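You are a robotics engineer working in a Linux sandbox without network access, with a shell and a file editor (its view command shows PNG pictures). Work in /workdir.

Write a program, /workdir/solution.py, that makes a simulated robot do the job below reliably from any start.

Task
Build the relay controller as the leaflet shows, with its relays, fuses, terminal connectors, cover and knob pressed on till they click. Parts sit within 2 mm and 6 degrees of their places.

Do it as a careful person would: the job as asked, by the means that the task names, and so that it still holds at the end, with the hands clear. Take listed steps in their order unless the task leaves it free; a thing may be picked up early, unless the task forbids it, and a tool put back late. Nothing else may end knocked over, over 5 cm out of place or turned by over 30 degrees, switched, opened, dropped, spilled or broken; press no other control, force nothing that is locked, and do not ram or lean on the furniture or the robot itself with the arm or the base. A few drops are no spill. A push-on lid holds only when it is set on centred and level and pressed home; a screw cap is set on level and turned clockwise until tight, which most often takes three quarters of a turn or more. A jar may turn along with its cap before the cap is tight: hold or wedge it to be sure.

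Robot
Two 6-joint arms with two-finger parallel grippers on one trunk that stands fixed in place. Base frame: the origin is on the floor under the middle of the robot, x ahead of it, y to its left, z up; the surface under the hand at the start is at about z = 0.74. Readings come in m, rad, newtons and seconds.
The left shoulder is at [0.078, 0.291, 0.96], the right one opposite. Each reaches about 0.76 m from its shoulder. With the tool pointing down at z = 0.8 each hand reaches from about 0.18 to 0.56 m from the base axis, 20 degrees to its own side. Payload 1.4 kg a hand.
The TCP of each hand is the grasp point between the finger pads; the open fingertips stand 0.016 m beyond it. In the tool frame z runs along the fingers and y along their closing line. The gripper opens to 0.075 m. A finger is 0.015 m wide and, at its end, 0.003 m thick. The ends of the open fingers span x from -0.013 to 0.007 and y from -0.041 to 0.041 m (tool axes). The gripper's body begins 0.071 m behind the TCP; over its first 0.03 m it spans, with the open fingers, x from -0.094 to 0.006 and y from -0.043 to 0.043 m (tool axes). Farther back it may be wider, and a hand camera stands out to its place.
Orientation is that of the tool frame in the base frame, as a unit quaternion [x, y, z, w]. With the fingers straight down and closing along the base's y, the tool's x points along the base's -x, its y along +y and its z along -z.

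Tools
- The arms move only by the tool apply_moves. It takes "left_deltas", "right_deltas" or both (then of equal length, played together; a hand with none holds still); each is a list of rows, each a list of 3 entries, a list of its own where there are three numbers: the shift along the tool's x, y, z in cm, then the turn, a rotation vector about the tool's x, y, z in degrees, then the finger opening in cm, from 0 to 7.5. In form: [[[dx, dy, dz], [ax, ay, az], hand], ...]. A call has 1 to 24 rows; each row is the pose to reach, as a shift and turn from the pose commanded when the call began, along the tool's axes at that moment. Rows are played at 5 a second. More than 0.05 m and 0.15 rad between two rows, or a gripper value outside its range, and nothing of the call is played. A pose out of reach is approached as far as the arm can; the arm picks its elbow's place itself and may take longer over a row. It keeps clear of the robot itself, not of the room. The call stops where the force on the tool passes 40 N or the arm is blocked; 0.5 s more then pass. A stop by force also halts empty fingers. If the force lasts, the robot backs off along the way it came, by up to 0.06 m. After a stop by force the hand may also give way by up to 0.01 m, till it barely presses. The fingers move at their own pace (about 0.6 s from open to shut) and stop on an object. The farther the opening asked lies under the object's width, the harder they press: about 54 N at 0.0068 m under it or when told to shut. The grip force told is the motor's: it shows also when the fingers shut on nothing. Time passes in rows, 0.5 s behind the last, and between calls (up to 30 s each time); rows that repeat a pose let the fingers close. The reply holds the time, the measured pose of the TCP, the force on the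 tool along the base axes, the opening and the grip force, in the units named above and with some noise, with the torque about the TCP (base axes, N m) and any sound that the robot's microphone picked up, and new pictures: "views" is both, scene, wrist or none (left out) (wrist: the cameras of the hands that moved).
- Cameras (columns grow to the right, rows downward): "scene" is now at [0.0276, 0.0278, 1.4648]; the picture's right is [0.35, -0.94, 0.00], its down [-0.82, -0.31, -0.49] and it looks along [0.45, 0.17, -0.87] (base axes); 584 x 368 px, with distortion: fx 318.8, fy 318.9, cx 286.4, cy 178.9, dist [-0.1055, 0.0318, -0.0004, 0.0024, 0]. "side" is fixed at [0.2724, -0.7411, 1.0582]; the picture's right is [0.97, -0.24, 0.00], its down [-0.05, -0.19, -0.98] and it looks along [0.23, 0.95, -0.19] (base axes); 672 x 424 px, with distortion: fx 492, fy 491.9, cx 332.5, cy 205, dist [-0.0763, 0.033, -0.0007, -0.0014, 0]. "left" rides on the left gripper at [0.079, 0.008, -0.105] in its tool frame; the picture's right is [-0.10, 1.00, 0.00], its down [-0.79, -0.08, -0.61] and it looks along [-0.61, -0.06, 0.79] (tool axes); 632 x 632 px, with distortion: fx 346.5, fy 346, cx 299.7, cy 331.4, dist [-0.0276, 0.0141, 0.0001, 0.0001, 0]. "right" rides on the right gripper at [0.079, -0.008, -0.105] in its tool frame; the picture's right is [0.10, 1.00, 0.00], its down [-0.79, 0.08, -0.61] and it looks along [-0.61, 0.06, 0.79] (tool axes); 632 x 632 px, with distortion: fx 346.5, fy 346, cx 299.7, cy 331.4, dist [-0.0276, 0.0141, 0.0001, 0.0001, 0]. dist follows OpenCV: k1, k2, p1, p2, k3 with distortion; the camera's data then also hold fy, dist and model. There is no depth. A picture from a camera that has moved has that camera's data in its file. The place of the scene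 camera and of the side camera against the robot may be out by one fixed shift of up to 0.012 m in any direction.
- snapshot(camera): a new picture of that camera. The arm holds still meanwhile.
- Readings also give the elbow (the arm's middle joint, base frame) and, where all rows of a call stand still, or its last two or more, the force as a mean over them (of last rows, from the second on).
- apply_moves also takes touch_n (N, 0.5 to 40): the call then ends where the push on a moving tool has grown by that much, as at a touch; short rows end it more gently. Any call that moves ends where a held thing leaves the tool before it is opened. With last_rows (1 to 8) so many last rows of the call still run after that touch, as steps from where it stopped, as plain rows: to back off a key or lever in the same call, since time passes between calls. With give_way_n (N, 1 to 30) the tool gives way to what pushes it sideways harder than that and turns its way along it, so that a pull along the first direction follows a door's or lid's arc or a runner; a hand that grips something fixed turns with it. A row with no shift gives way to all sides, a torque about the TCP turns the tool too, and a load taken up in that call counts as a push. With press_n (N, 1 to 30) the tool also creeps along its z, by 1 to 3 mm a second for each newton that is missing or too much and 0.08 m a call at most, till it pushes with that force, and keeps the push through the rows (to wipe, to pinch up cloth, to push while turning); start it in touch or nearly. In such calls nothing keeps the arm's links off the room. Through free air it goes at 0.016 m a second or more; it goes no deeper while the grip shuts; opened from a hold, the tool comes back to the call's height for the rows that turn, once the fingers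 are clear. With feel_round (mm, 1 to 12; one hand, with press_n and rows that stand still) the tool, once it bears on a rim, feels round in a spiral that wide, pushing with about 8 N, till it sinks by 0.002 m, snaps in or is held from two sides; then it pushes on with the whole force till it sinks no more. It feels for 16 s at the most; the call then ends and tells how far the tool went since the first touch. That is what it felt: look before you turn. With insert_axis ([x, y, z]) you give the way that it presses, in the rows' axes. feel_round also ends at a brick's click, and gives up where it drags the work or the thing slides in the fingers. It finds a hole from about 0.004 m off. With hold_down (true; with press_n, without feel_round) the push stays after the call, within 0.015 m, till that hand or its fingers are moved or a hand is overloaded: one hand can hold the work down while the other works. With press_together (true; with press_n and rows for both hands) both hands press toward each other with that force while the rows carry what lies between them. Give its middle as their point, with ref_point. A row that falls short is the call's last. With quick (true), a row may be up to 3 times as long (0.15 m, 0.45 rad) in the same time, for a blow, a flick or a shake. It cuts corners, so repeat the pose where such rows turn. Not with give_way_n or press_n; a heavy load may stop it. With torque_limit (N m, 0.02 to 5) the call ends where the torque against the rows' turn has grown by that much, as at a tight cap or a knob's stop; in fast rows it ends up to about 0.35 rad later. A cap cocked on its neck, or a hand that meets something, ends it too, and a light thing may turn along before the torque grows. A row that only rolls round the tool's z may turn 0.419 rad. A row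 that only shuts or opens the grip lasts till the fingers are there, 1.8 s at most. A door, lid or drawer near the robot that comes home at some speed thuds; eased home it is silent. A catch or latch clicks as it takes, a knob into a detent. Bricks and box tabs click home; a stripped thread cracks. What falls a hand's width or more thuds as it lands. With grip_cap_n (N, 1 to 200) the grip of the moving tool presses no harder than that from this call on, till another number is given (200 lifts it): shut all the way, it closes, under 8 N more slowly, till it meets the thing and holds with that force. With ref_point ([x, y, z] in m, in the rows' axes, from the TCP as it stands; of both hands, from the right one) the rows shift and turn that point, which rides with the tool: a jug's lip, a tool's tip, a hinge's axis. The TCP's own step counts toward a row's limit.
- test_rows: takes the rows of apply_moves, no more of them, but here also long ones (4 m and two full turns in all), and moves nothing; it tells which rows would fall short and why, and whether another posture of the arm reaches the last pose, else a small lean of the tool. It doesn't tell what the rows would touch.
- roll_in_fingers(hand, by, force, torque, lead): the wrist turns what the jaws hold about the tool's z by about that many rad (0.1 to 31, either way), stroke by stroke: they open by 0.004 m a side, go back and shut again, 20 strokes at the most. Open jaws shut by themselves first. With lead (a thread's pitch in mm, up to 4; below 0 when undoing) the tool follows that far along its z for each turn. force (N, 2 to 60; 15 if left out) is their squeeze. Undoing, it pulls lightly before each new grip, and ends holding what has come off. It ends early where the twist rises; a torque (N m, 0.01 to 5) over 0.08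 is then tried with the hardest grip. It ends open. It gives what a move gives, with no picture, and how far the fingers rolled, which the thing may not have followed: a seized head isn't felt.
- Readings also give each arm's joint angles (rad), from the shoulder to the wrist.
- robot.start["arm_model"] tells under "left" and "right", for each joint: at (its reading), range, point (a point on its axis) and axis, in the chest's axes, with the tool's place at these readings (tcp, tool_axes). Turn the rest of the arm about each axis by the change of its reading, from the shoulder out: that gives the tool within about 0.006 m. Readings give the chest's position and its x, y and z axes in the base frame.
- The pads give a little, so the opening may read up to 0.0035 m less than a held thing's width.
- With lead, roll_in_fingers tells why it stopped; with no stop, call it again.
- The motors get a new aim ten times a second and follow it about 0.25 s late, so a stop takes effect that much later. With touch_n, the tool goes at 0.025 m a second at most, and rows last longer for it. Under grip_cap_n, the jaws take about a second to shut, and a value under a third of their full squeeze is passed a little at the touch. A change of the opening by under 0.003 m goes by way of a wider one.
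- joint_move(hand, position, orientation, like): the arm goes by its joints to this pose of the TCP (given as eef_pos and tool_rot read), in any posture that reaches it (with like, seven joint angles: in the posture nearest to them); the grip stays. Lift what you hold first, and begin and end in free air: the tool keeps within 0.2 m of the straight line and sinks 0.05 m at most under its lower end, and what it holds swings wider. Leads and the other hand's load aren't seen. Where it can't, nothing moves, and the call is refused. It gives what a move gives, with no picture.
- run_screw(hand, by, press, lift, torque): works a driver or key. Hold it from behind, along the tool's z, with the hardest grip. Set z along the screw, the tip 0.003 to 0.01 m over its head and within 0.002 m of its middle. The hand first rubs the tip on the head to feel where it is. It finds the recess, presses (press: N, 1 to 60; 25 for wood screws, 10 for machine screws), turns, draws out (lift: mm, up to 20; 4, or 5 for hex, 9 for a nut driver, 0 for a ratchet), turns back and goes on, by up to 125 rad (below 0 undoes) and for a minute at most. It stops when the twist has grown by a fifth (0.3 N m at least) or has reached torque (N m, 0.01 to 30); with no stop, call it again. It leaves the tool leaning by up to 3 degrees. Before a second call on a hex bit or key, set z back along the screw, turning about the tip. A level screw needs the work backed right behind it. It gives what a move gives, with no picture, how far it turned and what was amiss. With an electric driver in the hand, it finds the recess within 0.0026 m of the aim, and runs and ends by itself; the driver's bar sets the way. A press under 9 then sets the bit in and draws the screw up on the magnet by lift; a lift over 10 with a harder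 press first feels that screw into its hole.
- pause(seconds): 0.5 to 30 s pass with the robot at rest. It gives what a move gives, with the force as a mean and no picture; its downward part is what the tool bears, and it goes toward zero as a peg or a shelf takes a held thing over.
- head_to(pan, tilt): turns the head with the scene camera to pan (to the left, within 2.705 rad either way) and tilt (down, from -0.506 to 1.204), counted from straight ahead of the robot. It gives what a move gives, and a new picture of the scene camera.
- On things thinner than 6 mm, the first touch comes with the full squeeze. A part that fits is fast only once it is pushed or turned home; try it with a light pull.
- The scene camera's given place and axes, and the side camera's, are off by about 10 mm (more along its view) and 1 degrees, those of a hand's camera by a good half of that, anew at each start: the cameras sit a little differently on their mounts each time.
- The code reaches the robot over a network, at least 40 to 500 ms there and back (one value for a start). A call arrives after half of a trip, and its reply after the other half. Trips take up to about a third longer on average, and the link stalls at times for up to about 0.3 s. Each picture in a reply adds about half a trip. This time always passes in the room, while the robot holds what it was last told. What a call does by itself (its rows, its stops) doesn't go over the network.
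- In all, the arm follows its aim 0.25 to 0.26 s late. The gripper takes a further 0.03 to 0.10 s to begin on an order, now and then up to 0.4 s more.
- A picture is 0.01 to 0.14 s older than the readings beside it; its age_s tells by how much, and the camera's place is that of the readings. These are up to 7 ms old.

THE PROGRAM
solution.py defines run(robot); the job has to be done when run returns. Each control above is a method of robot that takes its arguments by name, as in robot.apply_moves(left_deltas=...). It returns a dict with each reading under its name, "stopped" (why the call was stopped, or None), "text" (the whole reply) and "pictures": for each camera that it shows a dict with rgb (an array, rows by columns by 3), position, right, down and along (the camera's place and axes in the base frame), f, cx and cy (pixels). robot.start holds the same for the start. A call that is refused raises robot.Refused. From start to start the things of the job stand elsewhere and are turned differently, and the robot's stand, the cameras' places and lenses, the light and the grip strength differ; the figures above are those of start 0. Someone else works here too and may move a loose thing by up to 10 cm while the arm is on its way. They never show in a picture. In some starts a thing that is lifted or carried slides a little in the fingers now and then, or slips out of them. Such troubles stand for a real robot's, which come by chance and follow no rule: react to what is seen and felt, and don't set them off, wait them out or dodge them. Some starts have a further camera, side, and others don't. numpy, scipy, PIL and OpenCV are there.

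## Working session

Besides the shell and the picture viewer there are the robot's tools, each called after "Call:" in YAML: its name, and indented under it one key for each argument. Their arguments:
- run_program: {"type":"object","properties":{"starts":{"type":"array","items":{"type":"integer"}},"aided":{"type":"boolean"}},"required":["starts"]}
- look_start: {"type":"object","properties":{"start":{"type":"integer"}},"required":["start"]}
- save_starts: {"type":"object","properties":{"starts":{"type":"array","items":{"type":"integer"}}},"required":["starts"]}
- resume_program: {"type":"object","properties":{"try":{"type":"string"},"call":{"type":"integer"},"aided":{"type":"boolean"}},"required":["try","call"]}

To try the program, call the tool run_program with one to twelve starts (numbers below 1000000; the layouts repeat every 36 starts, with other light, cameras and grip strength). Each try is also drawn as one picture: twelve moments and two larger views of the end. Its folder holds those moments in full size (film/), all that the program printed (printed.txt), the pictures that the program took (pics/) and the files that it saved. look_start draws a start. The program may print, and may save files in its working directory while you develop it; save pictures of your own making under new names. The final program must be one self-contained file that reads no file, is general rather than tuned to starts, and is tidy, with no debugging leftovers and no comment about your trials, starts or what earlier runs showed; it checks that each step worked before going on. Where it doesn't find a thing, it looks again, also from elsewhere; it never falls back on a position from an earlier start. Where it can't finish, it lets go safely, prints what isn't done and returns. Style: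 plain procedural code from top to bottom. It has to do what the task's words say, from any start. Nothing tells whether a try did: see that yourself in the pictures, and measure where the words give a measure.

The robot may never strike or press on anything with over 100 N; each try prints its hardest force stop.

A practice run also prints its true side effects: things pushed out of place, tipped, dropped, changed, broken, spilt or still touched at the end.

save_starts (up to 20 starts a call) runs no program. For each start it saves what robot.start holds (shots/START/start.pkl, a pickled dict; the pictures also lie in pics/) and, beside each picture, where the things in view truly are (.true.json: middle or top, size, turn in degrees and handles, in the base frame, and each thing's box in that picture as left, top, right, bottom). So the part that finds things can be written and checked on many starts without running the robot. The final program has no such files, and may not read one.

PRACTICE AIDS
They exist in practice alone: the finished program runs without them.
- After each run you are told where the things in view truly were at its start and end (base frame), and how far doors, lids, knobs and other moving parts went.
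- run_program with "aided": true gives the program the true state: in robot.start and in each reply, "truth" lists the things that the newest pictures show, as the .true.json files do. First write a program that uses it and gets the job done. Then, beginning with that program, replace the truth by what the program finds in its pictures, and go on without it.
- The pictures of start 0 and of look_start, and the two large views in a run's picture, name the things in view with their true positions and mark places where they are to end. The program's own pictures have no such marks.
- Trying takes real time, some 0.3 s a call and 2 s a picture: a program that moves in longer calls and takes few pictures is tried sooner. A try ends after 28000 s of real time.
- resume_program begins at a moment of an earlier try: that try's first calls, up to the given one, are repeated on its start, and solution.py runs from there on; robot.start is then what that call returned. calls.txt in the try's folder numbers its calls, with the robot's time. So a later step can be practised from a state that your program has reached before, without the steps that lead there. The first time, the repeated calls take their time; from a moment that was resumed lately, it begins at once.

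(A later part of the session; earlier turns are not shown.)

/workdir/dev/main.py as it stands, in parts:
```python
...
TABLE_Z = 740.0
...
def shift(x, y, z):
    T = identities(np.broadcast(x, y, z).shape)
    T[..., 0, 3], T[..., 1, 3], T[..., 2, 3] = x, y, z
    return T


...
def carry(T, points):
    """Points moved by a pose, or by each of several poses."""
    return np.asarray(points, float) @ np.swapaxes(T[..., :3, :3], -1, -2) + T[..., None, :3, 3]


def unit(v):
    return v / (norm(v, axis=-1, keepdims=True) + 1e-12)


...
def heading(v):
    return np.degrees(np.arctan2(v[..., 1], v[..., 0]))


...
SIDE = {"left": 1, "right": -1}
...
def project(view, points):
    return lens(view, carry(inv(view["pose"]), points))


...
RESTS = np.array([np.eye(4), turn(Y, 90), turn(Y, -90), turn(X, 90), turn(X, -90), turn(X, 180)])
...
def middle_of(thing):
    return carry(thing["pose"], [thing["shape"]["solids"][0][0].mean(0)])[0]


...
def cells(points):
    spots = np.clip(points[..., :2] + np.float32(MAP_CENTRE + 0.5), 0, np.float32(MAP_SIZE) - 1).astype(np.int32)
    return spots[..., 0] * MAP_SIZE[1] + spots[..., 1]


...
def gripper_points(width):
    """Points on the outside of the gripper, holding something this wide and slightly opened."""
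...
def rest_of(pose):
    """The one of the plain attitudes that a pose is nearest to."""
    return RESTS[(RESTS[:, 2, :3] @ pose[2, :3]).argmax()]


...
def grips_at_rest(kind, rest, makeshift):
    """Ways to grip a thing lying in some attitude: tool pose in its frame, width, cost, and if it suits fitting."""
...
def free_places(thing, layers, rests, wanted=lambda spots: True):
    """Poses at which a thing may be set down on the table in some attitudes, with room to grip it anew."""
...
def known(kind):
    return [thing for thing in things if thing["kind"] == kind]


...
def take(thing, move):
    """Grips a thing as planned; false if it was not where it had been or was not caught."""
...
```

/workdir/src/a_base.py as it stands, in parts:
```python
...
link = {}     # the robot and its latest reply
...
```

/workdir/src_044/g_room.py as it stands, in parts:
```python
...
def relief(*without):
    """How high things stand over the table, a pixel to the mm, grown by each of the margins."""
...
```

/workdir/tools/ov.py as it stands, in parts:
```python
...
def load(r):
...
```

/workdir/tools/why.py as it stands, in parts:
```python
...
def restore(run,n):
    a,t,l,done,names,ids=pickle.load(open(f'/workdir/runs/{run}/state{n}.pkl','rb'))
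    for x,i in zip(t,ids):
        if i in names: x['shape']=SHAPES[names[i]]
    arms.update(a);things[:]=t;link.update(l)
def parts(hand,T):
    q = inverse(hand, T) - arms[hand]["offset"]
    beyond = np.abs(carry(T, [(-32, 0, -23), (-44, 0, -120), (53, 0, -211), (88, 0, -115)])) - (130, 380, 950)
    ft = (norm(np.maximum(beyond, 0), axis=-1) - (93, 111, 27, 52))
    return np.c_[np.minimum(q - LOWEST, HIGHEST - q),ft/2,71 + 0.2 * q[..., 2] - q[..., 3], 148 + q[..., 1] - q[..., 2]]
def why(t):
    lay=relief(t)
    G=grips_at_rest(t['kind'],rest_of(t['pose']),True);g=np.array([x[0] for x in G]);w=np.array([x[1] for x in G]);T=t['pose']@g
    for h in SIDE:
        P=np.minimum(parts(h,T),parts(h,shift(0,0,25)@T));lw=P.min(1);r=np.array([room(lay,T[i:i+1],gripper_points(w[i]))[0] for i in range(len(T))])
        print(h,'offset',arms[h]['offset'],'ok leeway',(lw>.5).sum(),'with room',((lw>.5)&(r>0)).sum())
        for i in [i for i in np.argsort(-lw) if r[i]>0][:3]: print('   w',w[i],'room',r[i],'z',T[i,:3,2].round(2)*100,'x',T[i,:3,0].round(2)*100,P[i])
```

```bash
cd /workdir; export OMP_NUM_THREADS=1; cat > /tmp/w1.py <<'E'
import sys; sys.path[:0]=['/workdir/tools']
from why import *
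restore('048_start287',189)
for t in things: print(t['kind'],middle_of(t),t.get('sure'))
t=[t for t in known('relay') if abs(t['pose'][0,3]-530)<8][0]
why(t)
print(link['table'])
lay=relief(t)
fp=free_places(t,lay,[RESTS[0],rest_of(t['pose'])]);print(len(fp), np.unique(fp[:,:2,3].round(-1),axis=0)[:60])
E
python /tmp/w1.py 2>&1 | head -90; cat src/g_room.py; sed -n 1,141p src/a_base.py
```

```text
tray [374.   15.3 746.5] None
cover [437.6 566.8 758.2] None
leaflet [709.  257.6 860. ] None
grey connector [284.  289.7 756.5] False
yellow fuse [524.9 203.7 754.5] False
red fuse [520.2 121.7 754.5] False
grey connector [ 405.6 -146.   756.5] False
knob [233.3 330.4 751.2] False
orange connector [460.  205.9 752.1] False
green connector [329.9 194.5 755.5] True
green connector [225.   55.8 752.1] False
green connector [240.2 171.6 752.1] False
housing [401.4 412.6 742. ] True
relay [ 516.8 -197.1  756. ] False
grey connector [410.5 117.4 756.5] False
relay [547.4  35.  746.9] True
knob [ 422.5 -154.1  751.2] False
left offset [-3.1 -0.   0.9  1.5 -2.6  2.3] ok leeway 91 with room 0
right offset [ 2.9 -0.2  0.2 -3.   3.4 -0.2] ok leeway 71 with room 0
[[  -1.    -0.   174. ]
 [  -0.     1.  -881.4]
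 [   1.     0.  -873.8]
 [   1.     0.  -874.1]
 [   1.     0.2 -982.2]
 [   1.     0.1 -894.3]
 [  -1.    -0.1  190.3]
 [  -1.    -0.1  190.5]
 [   1.    -0.3 -919.2]
 [  -1.     0.   114.9]
 [  -0.7    0.7 -488.2]
 [  -0.8    0.6 -399.3]
 [  -0.     1.  -892. ]
 [  -0.     1.  -890.1]
 [   0.6   -0.8 -746.6]
 [   0.7   -0.7 -791.9]
 [  -0.1   -1.  -299. ]
 [   0.    -1.  -348.4]
 [  -1.     0.   116.8]
 [  -1.     0.   115.9]
 [  -0.7   -0.7  -73.2]
 [  -0.4   -0.9 -189.8]
 [  -0.    -1.  -324.1]
 [   0.    -1.  -326.9]]
621 [[ 220.  230.]
 [ 220.  240.]
 [ 220.  250.]
 [ 220.  430.]
 [ 220.  440.]
 [ 220.  450.]
 [ 220.  490.]
 [ 220.  500.]
 [ 220.  510.]
 [ 230. -130.]
 [ 230. -120.]
 [ 230. -110.]
 [ 230.  220.]
 [ 230.  250.]
 [ 230.  430.]
 [ 230.  460.]
 [ 230.  490.]
 [ 230.  520.]
 [ 230.  550.]
 [ 230.  560.]
 [ 230.  570.]
 [ 240. -140.]
 [ 240. -110.]
 [ 240.  220.]
 [ 240.  240.]
 [ 240.  250.]
 [ 240.  260.]
 [ 240.  420.]
 [ 240.  430.]
 [ 240.  440.]
 [ 240.  460.]
 [ 240.  480.]
 [ 240.  490.]
 [ 240.  500.]
 [ 240.  520.]
 [ 240.  550.]
 [ 240.  580.]
 [ 240.  610.]
 [ 240.  620.]
 [ 240.  630.]
 [ 250. -190.]
 [ 250. -180.]
 [ 250. -170.]
 [ 250. -140.]
 [ 250. -120.]
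 [ 250. -100.]
 [ 250.  230.]


# ---------------------------------------------------------------- room for the hand

MAP_SIZE, MAP_CENTRE = (1100, 1700), np.array([100, 800])
MARGINS, MARGIN_COSTS = np.array([0, 1, 3, 6, 10]), np.array([np.inf, 20, 6, 2, 0])
GRIPPER_BODY = [((-96, -80), (-46, 46), (-70, -51)), ((-96, 9), (-66, 66), (-103, -69)),
                ((-84, -4), (-40, 40), (-206, -103)), ((9, 76), (-16, 16), (-135, -108)),
                ((76, 101), (-26, 26), (-130, -101))]


def stamp(heights, points, value):
    corners = np.round((points[:, :2] + MAP_CENTRE)[:, ::-1] * 8).astype(np.int32)
    cv2.fillConvexPoly(heights, cv2.convexHull(corners), value, shift=3)


def relief(*without):
    """How high things stand over the table, a pixel to the mm, grown by each of the margins."""
    heights = np.zeros(MAP_SIZE, np.uint8)
    solids = [carry(thing["pose"], solid[0]) for thing in things if not any(thing is other for other in without)
              for solid in thing["shape"]["solids"]]
    for corners in sorted(solids, key=lambda corners: corners[:, 2].max()):
        stamp(heights, corners, int(np.clip(corners[:, 2].max() - TABLE_Z + 0.5, 1, 245)))
    grown = [cv2.dilate(heights, cv2.getStructuringElement(cv2.MORPH_ELLIPSE, (2 * margin + 1,) * 2))
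             for margin in MARGINS[1:]]
    return np.array([layer + (layer > 0) * np.uint8(margin // 2) for layer, margin in zip(grown, MARGINS[1:])])


def cells(points):
    spots = np.clip(points[..., :2] + np.float32(MAP_CENTRE + 0.5), 0, np.float32(MAP_SIZE) - 1).astype(np.int32)
    return spots[..., 0] * MAP_SIZE[1] + spots[..., 1]


def room(layers, poses, points):
    """For each pose, the index of the widest margin by which points that ride with it clear everything."""
    grades = []
    for batch in np.array_split(poses.astype(np.float32), 1 + len(poses) // 300):
        spots = carry(batch, points)
        heights, places = spots[..., 2] - TABLE_Z, cells(spots)
        grades.append(sum((heights > layer.take(places)).all(1).astype(int) for layer in layers))
    return np.concatenate(grades)


@cache
def gripper_points(width):
    """Points on the outside of the gripper, holding something this wide and slightly opened."""
    points, levels = [], np.r_[16, 13.8, np.arange(11, -16, -3), np.arange(-20, -43, -5.5)]
    for side, slackness, z in lattice([-1, 1], [0, 4], levels):
        front, back, thick = (np.interp(-z, -FINGER_SECTIONS[:, 0], FINGER_SECTIONS[:, k]) for k in (1, 2, 3))
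        inner = width / 2 + slackness
        section = np.linspace((front, inner + thick), (back, inner), 3 + int((front - back) / 14))
        points += [(x, side * y, z) for x, y in [(front, inner), *section]]
    for box in GRIPPER_BODY:
        filled = lattice(*[np.linspace(low, high, 2 + int((high - low) / 20)) for low, high in box])
        points += list(filled[((filled == filled.min(0)) | (filled == filled.max(0))).sum(1) > (box[2][0] < -200)])
    return np.array(points, np.float32)


def footprint(shape, rest, border):
    """Points just over the table, under a thing in some attitude and for a border around it, in the thing's frame."""
    corners = carry(rest, shape["corners"])
    low, high = corners.min(0), corners.max(0)
    across = [np.linspace(a - border, b + border, 3 + int((b - a + 2 * border) / 13))
              for a, b in zip(low[:2], high[:2])]
    return carry(inv(rest), lattice(*across, [low[2] + 0.5]))


def on_table(points, border):
    return (points[..., :2] @ link["table"][:, :2].T + link["table"][:, 2] < -border).all((-1, -2))
"""Builds the relay controller: board, relays, fuses, connectors, cover and knob.

Lengths are in mm, angles in degrees, and a pose is a 4 x 4 matrix in the base frame.
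"""
from functools import cache

import cv2
import numpy as np
from numpy.linalg import inv, norm
from scipy.linalg import eigh
from scipy.optimize import least_squares
from scipy.spatial import ConvexHull
from scipy.spatial.transform import Rotation

X, Y, Z = 0, 1, 2
UP = np.array([0.0, 0.0, 1.0])
TABLE_Z = 740.0

link = {}     # the robot and its latest reply
arms = {}     # for each hand: its calibration, its finger opening and what it holds
things = []   # what is known to be on the table


# ---------------------------------------------------------------- geometry

def identities(shape):
    return np.tile(np.eye(4), tuple(shape) + (1, 1))


def shift(x, y, z):
    T = identities(np.broadcast(x, y, z).shape)
    T[..., 0, 3], T[..., 1, 3], T[..., 2, 3] = x, y, z
    return T


def turn(axis, degrees):
    a = np.radians(degrees)
    i, j = (axis + 1) % 3, (axis + 2) % 3
    T = identities(np.shape(a))
    T[..., i, i] = T[..., j, j] = np.cos(a)
    T[..., j, i], T[..., i, j] = np.sin(a), -np.sin(a)
    return T


def frame(R, position):
    T = np.eye(4)
    T[:3, :3], T[:3, 3] = R, position
    return T


def twist(v):
    """The pose for a shift and a rotation vector."""
    return frame(Rotation.from_rotvec(v[3:], degrees=True).as_matrix(), v[:3])


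def untwist(T):
    return np.r_[T[:3, 3], Rotation.from_matrix(T[:3, :3]).as_rotvec(degrees=True)]


def carry(T, points):
    """Points moved by a pose, or by each of several poses."""
    return np.asarray(points, float) @ np.swapaxes(T[..., :3, :3], -1, -2) + T[..., None, :3, 3]


def unit(v):
    return v / (norm(v, axis=-1, keepdims=True) + 1e-12)


def lattice(*axes):
    return np.stack(np.meshgrid(*axes, indexing="ij"), -1).reshape(-1, len(axes))


def spread(half, step):
    n = int(np.ceil(half / step))
    return np.arange(-n, n + 1) * float(step)


def heading(v):
    return np.degrees(np.arctan2(v[..., 1], v[..., 0]))


def slant(a, b):
    """The angle between two directions."""
    return np.degrees(np.arccos(np.clip((unit(a) * unit(b)).sum(-1), -1, 1)))


# ---------------------------------------------------------------- the arms' joints

SIDE = {"left": 1, "right": -1}
DOWN = np.diag([-1.0, 1.0, -1.0, 1.0])
UPPER_ARM, FOREARM, FOREARM_BEND = 264.0, np.hypot(245, 60), np.degrees(np.arctan2(60, 245))
LOWEST = np.array([-148.0, -88, 31, -82, 6, -117])
HIGHEST = np.array([173.0, 118, 175, 84, 174, 117])
STIFFNESS = np.array([80.0, 80, 80, 10, 10, 10])   # N m per rad


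def shoulder(hand):
    return np.array([60.0, 300.0 * SIDE[hand], 960.0])


def forward(hand, q):
    """The tool's pose for joint angles."""
    s, q = SIDE[hand], np.moveaxis(q, -1, 0)
    return (shift(*shoulder(hand)) @ turn(Z, -s * q[0]) @ shift(20, 0, 0) @ turn(Y, q[1])
            @ shift(0, 0, UPPER_ARM) @ turn(Y, q[2]) @ shift(-60, 0, 245) @ turn(Y, q[3] - 180)
            @ shift(0, 0, -74) @ turn(X, s * (q[4] - 90)) @ turn(Z, s * q[5])
            @ shift(-44, 0, -166.5) @ DOWN)


def inverse(hand, T):
    """The joint angles for a tool's pose; beyond reach the elbow comes out straight."""
    s = SIDE[hand]
    wrist = (T @ np.array([-44, 0, -166.5, 1]))[..., :3] - shoulder(hand)
    swing = heading(wrist)
    local = turn(Z, -swing) @ T
    pitch = np.arctan2(local[..., 0, 2], -local[..., 2, 2])
    lean = np.degrees(np.arcsin(np.clip(local[..., 1, 2], -1, 1)))
    out = np.hypot(wrist[..., 0], wrist[..., 1]) - 20 - 74 * np.sin(pitch)
    rise = wrist[..., 2] + 74 * np.cos(pitch)
    bend = np.arccos(np.clip((out ** 2 + rise ** 2 - UPPER_ARM ** 2 - FOREARM ** 2)
                             / (2 * UPPER_ARM * FOREARM), -1, 1))
    upper = np.degrees(np.arctan2(out, rise)
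                       - np.arctan2(FOREARM * np.sin(bend), UPPER_ARM + FOREARM * np.cos(bend)))
    elbow, pitch = np.degrees(bend) + FOREARM_BEND, np.degrees(pitch)
    roll = heading((turn(X, -lean) @ turn(Y, pitch) @ local @ DOWN)[..., :2, 0])
    return np.stack([-s * swing, upper, elbow, 180 - pitch - upper - elbow, 90 + s * lean, s * roll], -1)


def pointing(yaw, pitch=0.0, lean=0.0):
    """The tool turned down, its camera facing along yaw and its fingers pitched that way."""
    return turn(Z, yaw) @ turn(Y, -np.asarray(pitch)) @ turn(X, lean) @ DOWN


def leeway(hand, T):
    """How many degrees the joints have to spare at a pose; less where the hand nears the trunk or the upper arm."""
    q = inverse(hand, T) - arms[hand]["offset"]
    balls = carry(forward(hand, q), [(-32, 0, -23), (-44, 0, -120), (53, 0, -211), (88, 0, -115)])
    from_trunk = (norm(np.maximum(np.abs(balls) - (130, 380, 950), 0), axis=-1) - (93, 111, 27, 52)).min(-1)
    elbow = q[..., 2]
    limits = [(elbow - LOWEST[2]) / 2, 71 + 0.2 * elbow - q[..., 3], 148 + q[..., 1] - elbow, from_trunk / 2]
    return np.min([np.minimum(q - LOWEST, HIGHEST - q).min(-1), *limits], axis=0)
```

```bash
cd /workdir; python tools/ov.py 048_start287 192 196 >/dev/null 2>&1; ls runs/048_start287 | head -20
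```

```text
calls.txt
film
film.png
fits.pkl
log.txt
moves.txt
pics
printed.txt
solution.py
state112.pkl
state189.pkl
state42.pkl
state65.pkl
```

View /workdir/v.png

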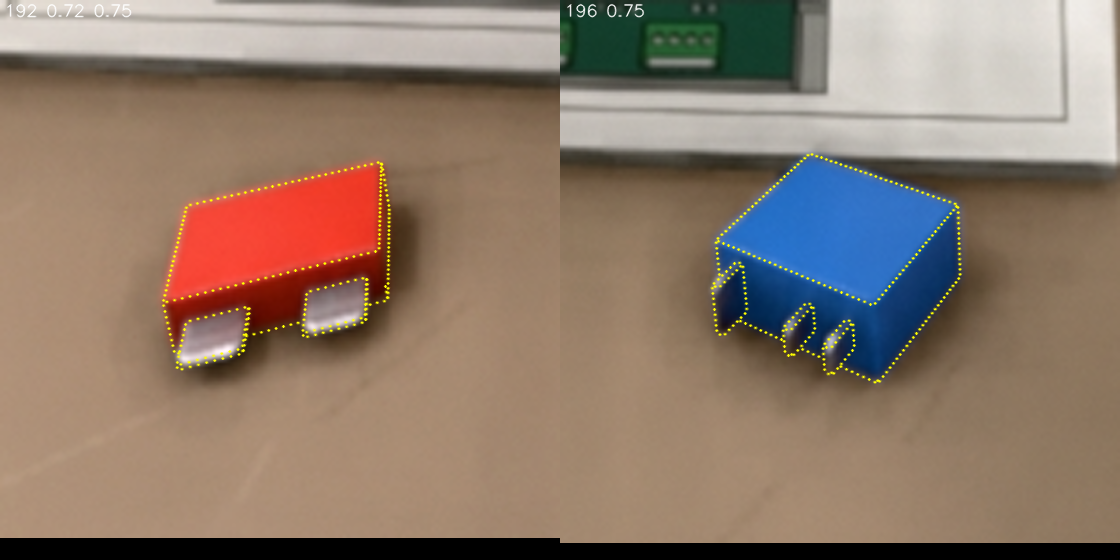

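```bash
cd /workdir; export OMP_NUM_THREADS=1; cat > /tmp/w2.py <<'E'
import sys; sys.path[:0]=['/workdir/tools']
from why import *
restore('048_start287',189)
L=known('leaflet')[0];print(L['shape']['corners'][::2,:2].T)
lay=relief()
im=cv2.applyColorMap(np.clip(lay[0].astype(int)*4,0,255).astype(np.uint8),cv2.COLORMAP_JET)[200:1000,500:1600]
cv2.imwrite('v2.png',im[::-1,::-1])
E
python /tmp/w2.py; ls runs/048_start287/pics | head -30; python - <<'E'
import json,glob
for f in sorted(glob.glob('/workdir/shots/*/*scene*.true.json')+glob.glob('/workdir/shots/*/pics/*scene*.true.json'))[:40]:
    for t in json.load(open(f)) if isinstance(json.load(open(f)),list) else json.load(open(f)).get('things',[]):
        if 'leaflet' in str(t.get('name')): print(f.split('/')[3],{k:v for k,v in t.items() if k not in('box','name')})
E
```

```text
[[862. 856. 850. 844. 718. 616. 592. 580. 574. 568. 568. 580. 856. 862.]
 [150. 378. 516. 516. 468. 426. 414. 402. 288. 108.   6.  -6. -30. -30.]]
000_left.json
000_left.png
000_right.json
000_right.png
000_scene.json
000_scene.png
000_side.json
000_side.png
002_left.json
002_left.png
005_right.json
005_right.png
006_scene.json
006_scene.png
008_left.json
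008_left.png
011_left.json
011_left.png
014_left.json
014_left.png
018_left.json
018_left.png
020_left.json
020_left.png
024_left.json
024_left.png
026_left.json
026_left.png
029_left.json
029_left.png
```

View /workdir/runs/048_start287/film.png

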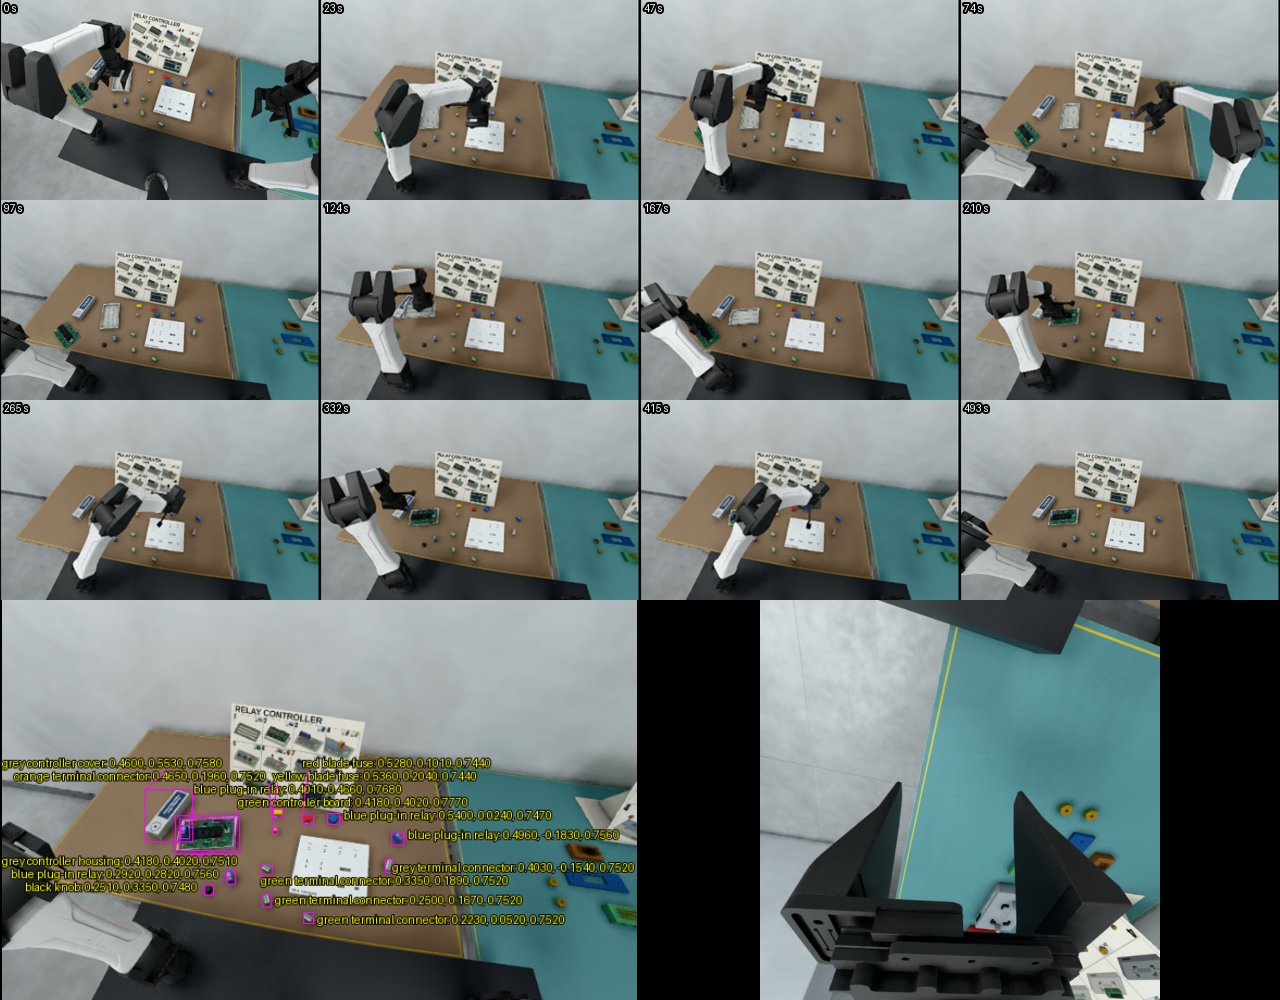

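```bash
cd /workdir; export OMP_NUM_THREADS=1; cat > /tmp/w3.py <<'E'
import sys; sys.path[:0]=['/workdir/tools']
from why import *
restore('048_start287',189)
t=[t for t in known('relay') if abs(t['pose'][0,3]-530)<8][0]
lay=relief(t)
G=grips_at_rest(t['kind'],rest_of(t['pose']),True);g=np.array([x[0] for x in G]);w=np.array([x[1] for x in G]);T=t['pose']@g
for h in SIDE:
    P=np.minimum(parts(h,T),parts(h,shift(0,0,25)@T));lw=P.min(1)
    rows=[]
    for i in np.nonzero(lw>.5)[0]:
        pts=gripper_points(w[i]);sp=carry(T[i],pts);bad=(sp[:,2]-TABLE_Z)<=lay[0].take(cells(sp))
        rows.append((bad.sum(),i,sp[bad],pts[bad]))
    for n,i,sp,pts in sorted(rows,key=lambda r:r[0])[:5]:
        print(h,n,'w',w[i],'lw',lw[i].round(1),'z',T[i,:3,2].round(2)*100,sp[:2].tolist().__repr__()[:0],sp[:2].ravel(),pts[:2].ravel())
# true foot of leaflet
import pickle
f=open('/workdir/runs/048_start287/fits.pkl','rb');V={}
while 1:
    try:r=pickle.load(f)
    except EOFError:break
    if r[0]=='view':V[r[1]]=r[2]
v=V[196];im=cv2.imread('/workdir/runs/048_start287/pics/196_left.png');cv2.imwrite('v2.png',im)
pickle.dump(V,open('/tmp/V.pkl','wb'))
E
python /tmp/w3.py
```

```text
left 5 w 38 lw 55.6 z [ 71.   4. -71.]  [573.8   8.9 860.4 572.7  27.3 860.4] [-96.  -27.6 -51.  -96.   -9.2 -51. ]
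left 5 w 38 lw 55.5 z [ 71.   4. -71.]  [573.8   8.9 865.2 572.7  27.3 865.2] [-96.  -27.6 -51.  -96.   -9.2 -51. ]
left 7 w 40 lw 45.0 z [ 67.  22. -71.]  [586.1   0.2 860.4 567.5  13.4 873.9] [-96.  -46.  -51.  -96.  -27.6 -70. ]
left 7 w 40 lw 44.8 z [ 67.  22. -71.]  [586.1   0.2 865.2 567.5  13.4 878.7] [-96.  -46.  -51.  -96.  -27.6 -70. ]
left 8 w 34 lw 61.9 z [ 69. -14. -71.]  [569.1  21.2 860.4 572.8  39.2 860.4] [-96.   -9.2 -51.  -96.    9.2 -51. ]
right 5 w 38 lw 42.2 z [ 71.   4. -71.]  [573.8   8.9 860.4 572.7  27.3 860.4] [-96.  -27.6 -51.  -96.   -9.2 -51. ]
right 5 w 38 lw 42.1 z [ 71.   4. -71.]  [573.8   8.9 865.2 572.7  27.3 865.2] [-96.  -27.6 -51.  -96.   -9.2 -51. ]
right 7 w 40 lw 48.6 z [ 67.  22. -71.]  [586.1   0.2 860.4 567.5  13.4 873.9] [-96.  -46.  -51.  -96.  -27.6 -70. ]
right 7 w 40 lw 48.5 z [ 67.  22. -71.]  [586.1   0.2 865.2 567.5  13.4 878.7] [-96.  -46.  -51.  -96.  -27.6 -70. ]
right 8 w 34 lw 29.5 z [ 69. -14. -71.]  [569.1  21.2 860.4 572.8  39.2 860.4] [-96.   -9.2 -51.  -96.    9.2 -51. ][ WARN:0@0.278] global loadsave.cpp:275 findDecoder imread_('/workdir/runs/048_start287/pics/196_left.png'): can't open/read file: check file path/integrity
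Traceback (most recent call last):
  File "/tmp/w3.py", line 22, in <module>
    v=V[196];im=cv2.imread('/workdir/runs/048_start287/pics/196_left.png');cv2.imwrite('v2.png',im)
                                                                           ~~~~~~~~~~~^^^^^^^^^^^^^
cv2.error: OpenCV(4.12.0) /io/opencv/modules/imgcodecs/src/loadsave.cpp:1146: error: (-215:Assertion failed) !_img.empty() in function 'imwrite'
```

View /workdir/v2.png

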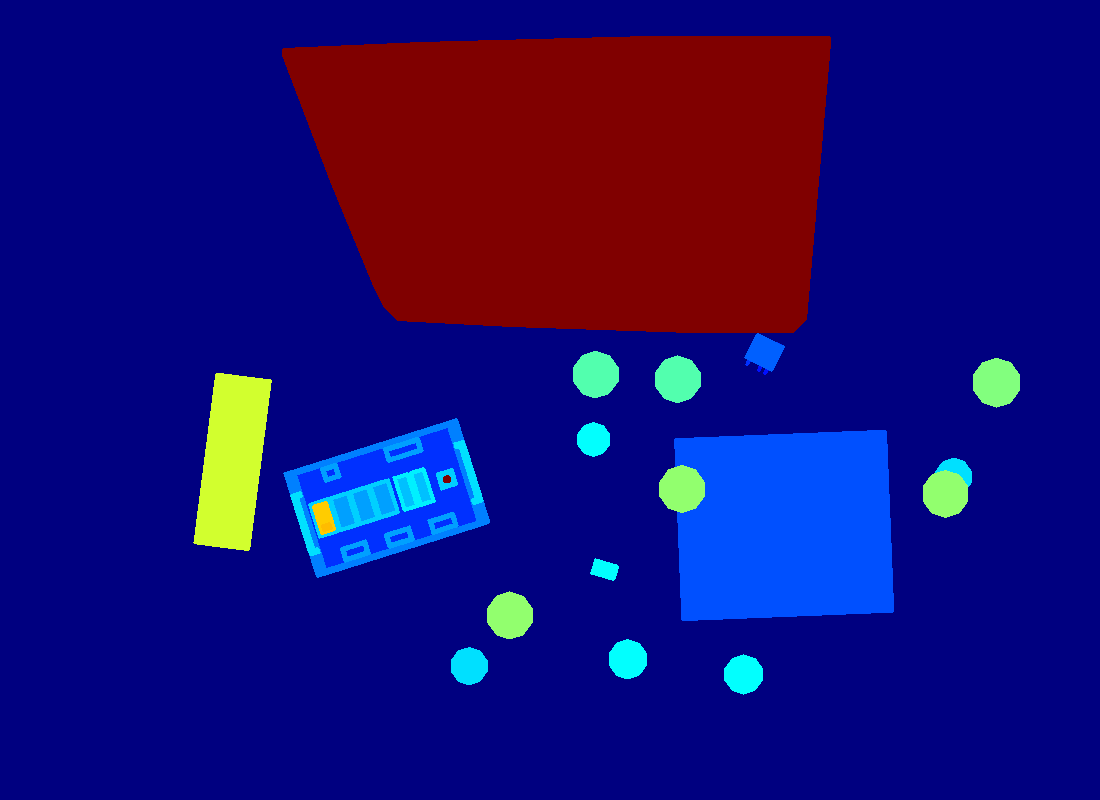

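View /workdir/start0/pics/000_side.png

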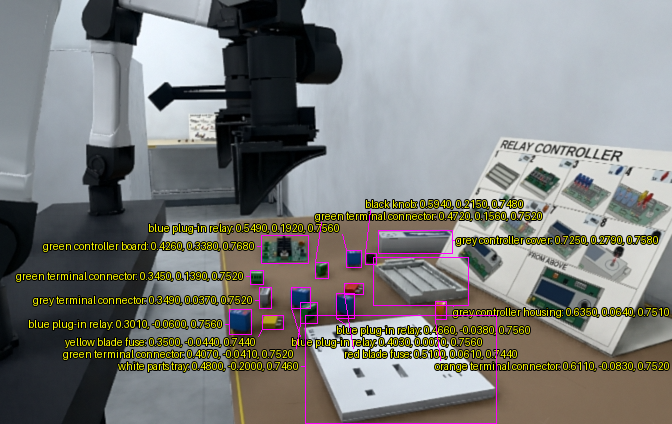

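```bash
cd /workdir; export OMP_NUM_THREADS=1; cat > /tmp/lf.py <<'E'
import sys,glob,os; sys.path[:0]=['/workdir/tools']
from why import *
import pickle
def views(run):
    f=open(f'/workdir/runs/{run}/fits.pkl','rb');V={}
    while 1:
        try:r=pickle.load(f)
        except Exception:break
        if r[0]=='view':V[r[1]]=r[2]
    return V
ims=[]
for run in sorted(os.path.basename(x) for x in glob.glob('/workdir/runs/04[258]_*')):
    V=views(run);ns=[n for n in V if not V[n]['hand']]
    if not ns: continue
    n=ns[0];v=V[n];im=cv2.imread(sorted(glob.glob(f'/workdir/runs/{run}/pics/*_scene.png'))[1])
    st=sorted(glob.glob(f'/workdir/runs/{run}/state*.pkl'),key=lambda s:int(s.split('state')[-1][:-4]))[0]
    restore(run,int(st.split('state')[-1][:-4]))
    if not known('leaflet'): print(run,'no leaflet');continue
    L=known('leaflet')[0];c=L['shape']['corners'][::2,:2]
    e=np.roll(c,-1,0)-c;nr=np.c_[e[:,1],-e[:,0]];nr*=np.sign(((c-c.mean(0))*nr).sum(1))[:,None]
    facing=unit(nr)@unit(-c.mean(0))>.6;back=-unit(nr[facing].sum(0))
    # front ends
    d=c@back;side=np.array([-back[1],back[0]]);fr=c[d<d.min()+22];a,b=(fr@side).min(),(fr@side).max()
    big=cv2.resize(im,None,fx=2,fy=2,interpolation=cv2.INTER_CUBIC)
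    for lean,col in((20,(0,0,255)),(30,(0,255,0)),(40,(255,0,0))):
        for s in(a,b):
            p0=np.r_[back*(d.min()+8)+side*s,TABLE_Z];p1=p0+270*np.r_[back*np.sin(np.radians(lean)),np.cos(np.radians(lean))]
            q=project(v,np.array([p0,p1]))*2
            cv2.line(big,tuple(q[0].astype(int)),tuple(q[1].astype(int)),col,1)
    q=(project(v,np.c_[c,c[:,0]*0+TABLE_Z])*2).astype(np.int32);cv2.polylines(big,[q],True,(0,255,255),1)
    m=q.mean(0).astype(int);x0=int(np.clip(m[0]-210,0,big.shape[1]-420));y0=int(np.clip(m[1]-170,0,big.shape[0]-300))
    cr=big[y0:y0+300,x0:x0+420].copy();cv2.putText(cr,run[4:],(3,14),0,.5,(0,0,0));ims.append(cr)
    print(run,'heading',heading(back).round(),'foot',d.min().round(),'width',(b-a).round(),'bearing',heading(c.mean(0)).round())
ims=ims[::max(1,len(ims)//12)][:12]
cv2.imwrite('v2.png',np.vstack([np.hstack(ims[i:i+3]) for i in range(0,12,3)]))
E
python /tmp/lf.py
```

```text
042_start253 heading 5.0 foot 676.0 width 416.0 bearing 18.0
042_start255 heading 8.0 foot 628.0 width 418.0 bearing 1.0
042_start257 heading 3.0 foot 650.0 width 414.0 bearing 18.0
042_start258 heading 6.0 foot 699.0 width 416.0 bearing 19.0
042_start259 heading -3.0 foot 629.0 width 409.0 bearing 11.0
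042_start260 heading 8.0 foot 687.0 width 406.0 bearing 15.0
042_start261 heading -6.0 foot 664.0 width 417.0 bearing 9.0
042_start263 heading 4.0 foot 653.0 width 414.0 bearing 20.0
042_start264 heading 6.0 foot 634.0 width 416.0 bearing 1.0
042_start265 heading -2.0 foot 667.0 width 402.0 bearing 15.0
042_start266 heading 7.0 foot 648.0 width 423.0 bearing 12.0
042_start269 heading -5.0 foot 690.0 width 404.0 bearing 10.0
045_start270 heading 2.0 foot 648.0 width 414.0 bearing 15.0
045_start272 heading 6.0 foot 752.0 width 404.0 bearing 13.0
045_start274 heading -0.0 foot 694.0 width 408.0 bearing 15.0
045_start275 heading 6.0 foot 653.0 width 422.0 bearing 17.0
045_start276 heading -0.0 foot 634.0 width 396.0 bearing 6.0
045_start277 heading 6.0 foot 701.0 width 421.0 bearing 13.0
045_start278 heading 9.0 foot 677.0 width 413.0 bearing 12.0
045_start280 heading 2.0 foot 650.0 width 414.0 bearing 20.0
045_start281 heading -7.0 foot 647.0 width 423.0 bearing 8.0
045_start282 heading 7.0 foot 622.0 width 418.0 bearing 3.0
045_start283 heading -6.0 foot 575.0 width 410.0 bearing 10.0
045_start284 heading -3.0 foot 683.0 width 403.0 bearing 18.0
048_start257 heading 2.0 foot 648.0 width 414.0 bearing 18.0
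048_start287 heading -0.0 foot 568.0 width 408.0 bearing 20.0
048_start52 heading 3.0 foot 694.0 width 415.0 bearing 14.0
048_start53 heading -4.0 foot 691.0 width 409.0 bearing 14.0
048_start54 heading 3.0 foot 651.0 width 408.0 bearing 14.0
048_start55 heading 2.0 foot 797.0 width 414.0 bearing 16.0
```

View /workdir/v2.png

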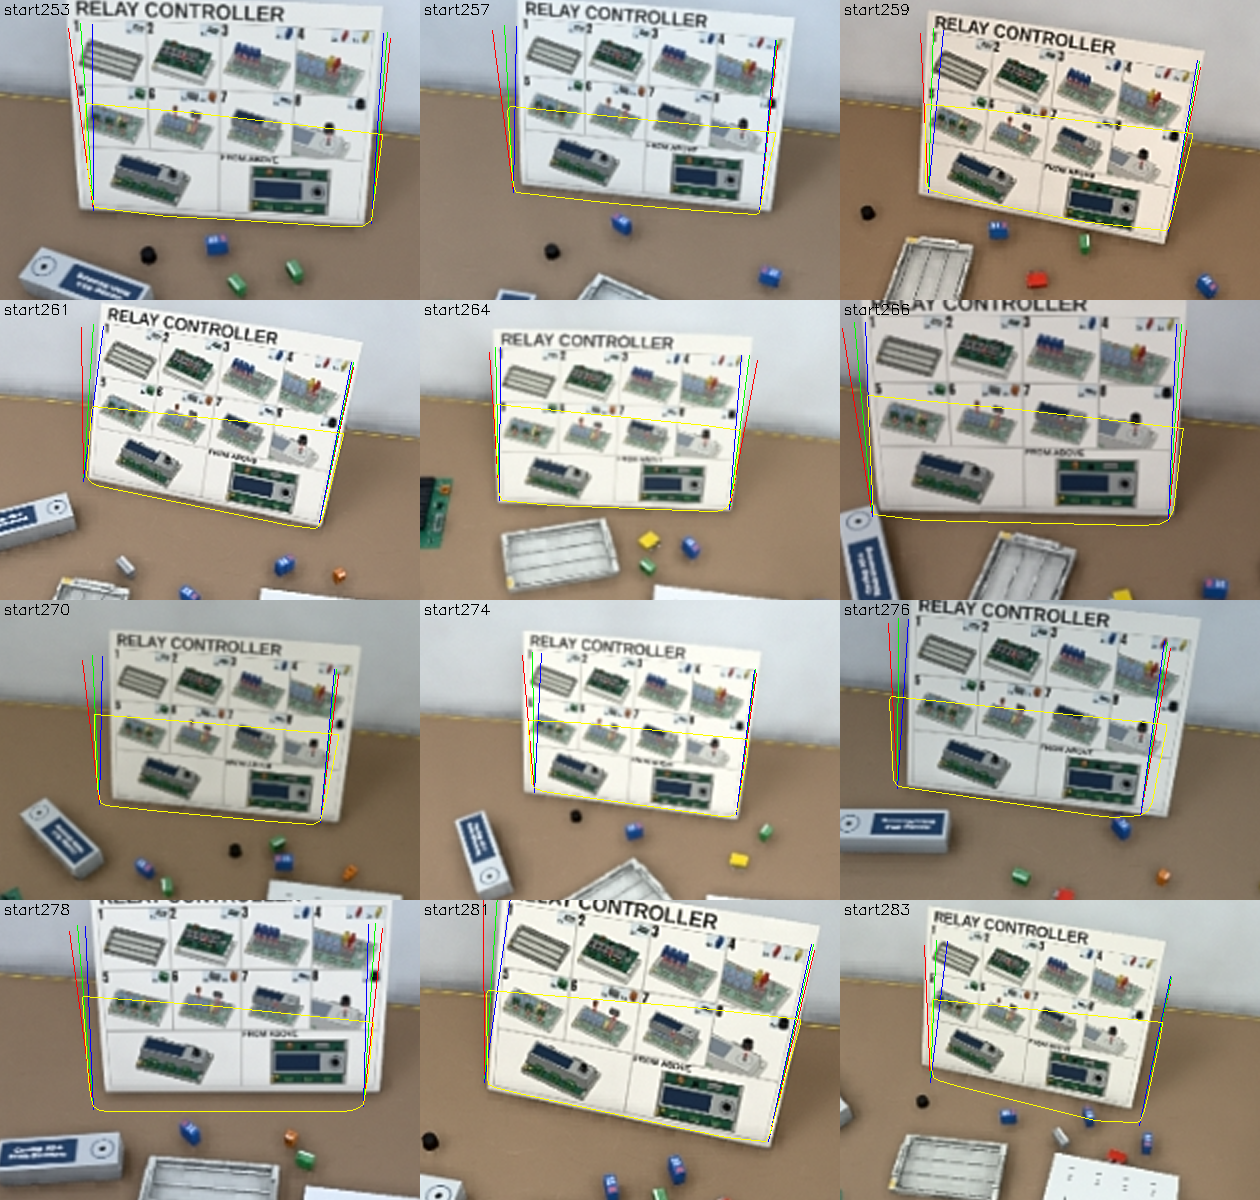

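```bash
cd /workdir; grep -n "notice" runs/048_start287/log.txt | cut -c1-420 | head -12; cat src/f_parts.py | sed -n 1,100p; python - <<'E'
import cv2,glob
f=sorted(glob.glob('/workdir/runs/048_start287/pics/*_scene.png'));print(f)
im=cv2.imread(f[2]);cv2.imwrite('/workdir/v2.png',cv2.resize(im[150:330,120:420],None,fx=4,fy=4,interpolation=cv2.INTER_NEAREST))
E
```

```text
43:  42   97.5   notice view42 -> list16 | tray(370,18), board(247,589), cover(440,565), housing(419,374), leaflet(709,258), relay?(489,88), grey con?(284,290), yellow f?(527,218), red fuse?(522,117), grey con?(406,-146), relay?(503,-166), relay?(508,-6), knob?(233,330), orange c?(456,207), green co?(330,194), green co?(225,56), green co?(240,172) 
51:  44  101.6       notice view44 -> [<cover (440.1,562.7,740.0 y172.5)> <housing (420.3,373.3,740.0 y17.7)> <red fuse (521.0,125.0,740.0 y0.0)> <green connector (331.5,200.0,740.0 y0.0)> <orange connector (460.0,207.3,740.0 y0.0)> <yellow fuse (523.3,217.3,740.0 y0.0)>]  
68:  65  146.1       notice view65 -> [<cover (439.0,565.8,740.0 y172.7)> <housing (406.0,409.9,740.0 y-72.5)> <yellow fuse (524.5,227.2,740.0 y0.0)> <orange connector (460.5,209.6,740.0 y0.0)>]  
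81:  67  149.7       notice view67 -> [<board (244.7,591.7,741.6 y-118.0)> <cover (437.6,566.8,740.0 y172.7)> <housing (405.5,411.6,740.0 y-72.5)>]  
134: 115  232.2       notice view115 -> list7  
147: 124  248.6       notice view124 -> [<relay (517.4,-13.7,740.0 y0.0)> <yellow fuse (526.1,209.0,740.0 y0.0)> <red fuse (516.0,106.0,744.4 y-156.4 rest2)> <orange connector (460.0,205.9,740.0 y0.0)> <relay (531.8,35.8,740.0 y0.0)>]  
151: 126  251.5       notice view126 -> [<relay (519.7,-10.9,740.0 y0.0)> <yellow fuse (524.9,203.7,740.0 y0.0)> <red fuse (516.0,106.0,744.4 y-156.4 rest2)> <relay (531.6,33.4,740.0 y0.0)>]  
159: 128  259.0       notice view128 -> [<relay (516.8,-197.1,740.0 y0.0)> <knob (422.5,-154.1,740.0 y0.0)> <relay (513.6,-11.0,740.0 y65.1)> <grey connector (411.4,-68.7,740.0 y0.0)>]  
174: 149  301.2       notice view149 -> [<tray (374.0,15.3,740.0 y92.3)> <relay (391.0,178.0,740.0 y120.0)> <green connector (331.0,193.6,740.0 y0.0)> <red fuse (520.2,121.7,740.0 y0.0)>]  
221: 192  381.9       notice view192 -> [<yellow fuse (525.2,204.2,740.0 y0.0)> <red fuse (522.7,110.5,740.0 y0.0)> <relay (532.2,33.9,740.0 y0.0)>]  
229: 194  388.8       notice view194 -> [<yellow fuse (525.1,203.2,740.0 y0.0)> <red fuse (514.7,108.4,744.4 y23.9 rest1)> <relay (531.8,33.2,740.0 y0.0)>]  
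236: 196  395.5       notice view196 -> [<red fuse (514.7,108.4,744.4 y23.9 rest1)> <yellow fuse (524.9,201.4,740.0 y0.0)> <relay (531.5,32.6,740.0 y0.0)>]  

# ---------------------------------------------------------------- finding small parts

PAINTS = {"relay": BLUE, "yellow fuse": YELLOW, "red fuse": RED, "green connector": GREEN,
          "orange connector": ORANGE, "grey connector": GREY, "knob": BLACK}
NEUTRAL = 5   # from this index on, the paints have no hue
RESTS = np.array([np.eye(4), turn(Y, 90), turn(Y, -90), turn(X, 90), turn(X, -90), turn(X, 180)])


def shades(paint):
    """The tints that a paint takes on, from deep shadow to sheen."""
    paint = np.array(paint)
    return tint(np.array([0.6 * lit(paint, 0 * UP), 1.1 * lit(paint, 0 * UP), 0.8 * paint, 1.25 * paint - 20,
                          paint + 45]))


def sort_colours(tints):
    """For each tint the index of the part in PAINTS that it may belong to, or -1 for the table."""
    samples = [(index, shade) for index, paint in enumerate(PAINTS.values()) for shade in shades(paint)]
    samples += [(-1, tint(TABLE * gain)) for gain in (0.3, 0.45, 0.7, 1.1)]
    labels, centres = map(np.array, zip(*samples))
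    return labels[((centres ** 2).sum(1) - 2 * tints @ centres.T).argmin(-1)]


def resting(shape, attitude, middle, floor):
    """The pose of a part in some attitude, with its main solid's middle over a point and its foot on a floor."""
    x, y, _ = middle - carry(attitude, [shape["solids"][0][0].mean(0)])[0]
    return shift(x, y, floor - carry(attitude, shape["corners"])[:, 2].min()) @ attitude


def middle_of(thing):
    return carry(thing["pose"], [thing["shape"]["solids"][0][0].mean(0)])[0]


def outline(view, solids, pose, origin, size):
    """The picture of solids as a mask, within a window."""
    mask = np.zeros(tuple(size[::-1]), np.uint8)
    for corners, _, _ in solids:
        pixels = (project(view, carry(pose, corners)) - origin) * 8
        cv2.fillConvexPoly(mask, cv2.convexHull(pixels.astype(np.int32)), 1, shift=3)
    return mask


def agreement(view, shape, pose, others, pixels):
    """How well the colours at some pixels agree with a body, each of whose faces may be lit in its own way."""
    _, paint, normal, owner = render(view["pose"], [(shape, pose)] + list(others), rays(view, pixels))
    seen, wanted, main = sample(view["tint"], pixels), tint(lit(paint, normal)), (paint == shape["solids"][0][1]).all(1)
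    merit = np.where(owner < 0, table_likeness(seen), likeness(seen, wanted, 0.3) * (1 - table_likeness(seen)))
    faces = np.where(owner == 0, np.round(normal @ pose[:3, :3]) @ (1, 3, 9), np.nan)
    for face in np.unique(faces[main & (owner == 0)]):
        on = faces == face
        lighting = np.clip(np.median((seen - wanted)[on & main], 0), -0.45, 0.45)
        close = likeness(seen[on], wanted[on] + np.where(main[on, None], 1, (0, 0, 1)) * lighting,
                         np.where(main[on, None], (0.17, 0.17, 0.08), (0.4, 0.4, 0.15)))
        merit[on] = close * (1 - table_likeness(seen[on]))
    flag = (paint == RED).all(1) & (owner == 0)   # only its flag tells a standing relay from one on its head
    return merit.mean() - 0.1 * (flag.sum() > 5 and merit[flag].mean() < 0.2)


def ranked(view, shape, poses, tilt, others, pixels):
    """The fits of a part that start from some poses, the likeliest first."""
    results = [fit(view, shape, pose, slack(pose, UP, 8, 12, 2.5, tilt), others, (5, 3, 2)) for pose in poses]
    for result, pose in zip(results, poses):
        result["merit"] = (result["share"] + 0.15 * pose[2, 2]
                           + 12 * agreement(view, shape, result["pose"], others, pixels))
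    return sorted(results, key=lambda result: -result["merit"])


def identify(view, kind, pixel, floor, others):
    """The ways in which a part may lie near a pixel, the likeliest first."""
    shape, own = SHAPES[kind], list(PAINTS).index(kind)
    painted = [solid for solid in shape["solids"] if solid[1] == PAINTS[kind]]
    spot = ground(view, pixel, floor + 12)
    half = int(26 * view["focal"][0] / norm(spot - view["pose"][:3, 3])) + 3
    size, origin = np.array([2 * half + 1] * 2), np.round(pixel).astype(int) - half
    labels = view["labels"]
    evidence = np.select([labels == own, labels < 0, labels >= NEUTRAL], [1, -1, 0.8 if own >= NEUTRAL else 0.15], -0.1)
    evidence = cv2.getRectSubPix(evidence.astype(np.float32), (3 * half + 1 | 1,) * 2, tuple(map(float, origin + half)))
    guesses = []
    for rest in RESTS:
        for quarter in range(0, 360, 360 if kind == "knob" and abs(rest[2, 2]) > 0.5 else 90):
            tried = []
            for yaw in range(quarter, quarter + 90, 15):
                pose = resting(shape, turn(Z, yaw) @ rest, spot, floor)
                template = outline(view, painted, pose, origin, size).astype(np.float32)
                scores = cv2.matchTemplate(evidence, template, cv2.TM_CCORR)
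                moved = np.array(cv2.minMaxLoc(scores)[3]) - (len(scores) - 1) / 2
                tried.append((scores.max(), shift(*(ground(view, pixel + moved, floor + 12) - spot)) @ pose))
            guesses.append(max(tried, key=lambda guess: guess[0]))
    pixels, best = origin + lattice(*[np.arange(0, 2 * half, half / 22)] * 2), max(score for score, _ in guesses)
    likely = [pose for score, pose in guesses if score >= 0.7 * best or pose[2, 2] > 0.5]
    results = ranked(view, shape, likely, 2, others, pixels)
    if results[0]["share"] < 0.5:   # it may lean on something
        leaning = [resting(shape, result["pose"] @ turn(axis, angle), middle_of(dict(result, shape=shape)), floor)
                   for result in results[:4] for axis in (X, Y, Z)
                   for angle in (-18, 18) if abs(result["pose"][2, axis]) < 0.5]
        likeliest = ranked(view, shape, leaning, 8, others, pixels)[0]
        if likeliest["share"] > 0.6:
            results.insert(0, likeliest)
    return results
['/workdir/runs/048_start287/pics/000_scene.png', '/workdir/runs/048_start287/pics/006_scene.png', '/workdir/runs/048_start287/pics/056_scene.png']
```

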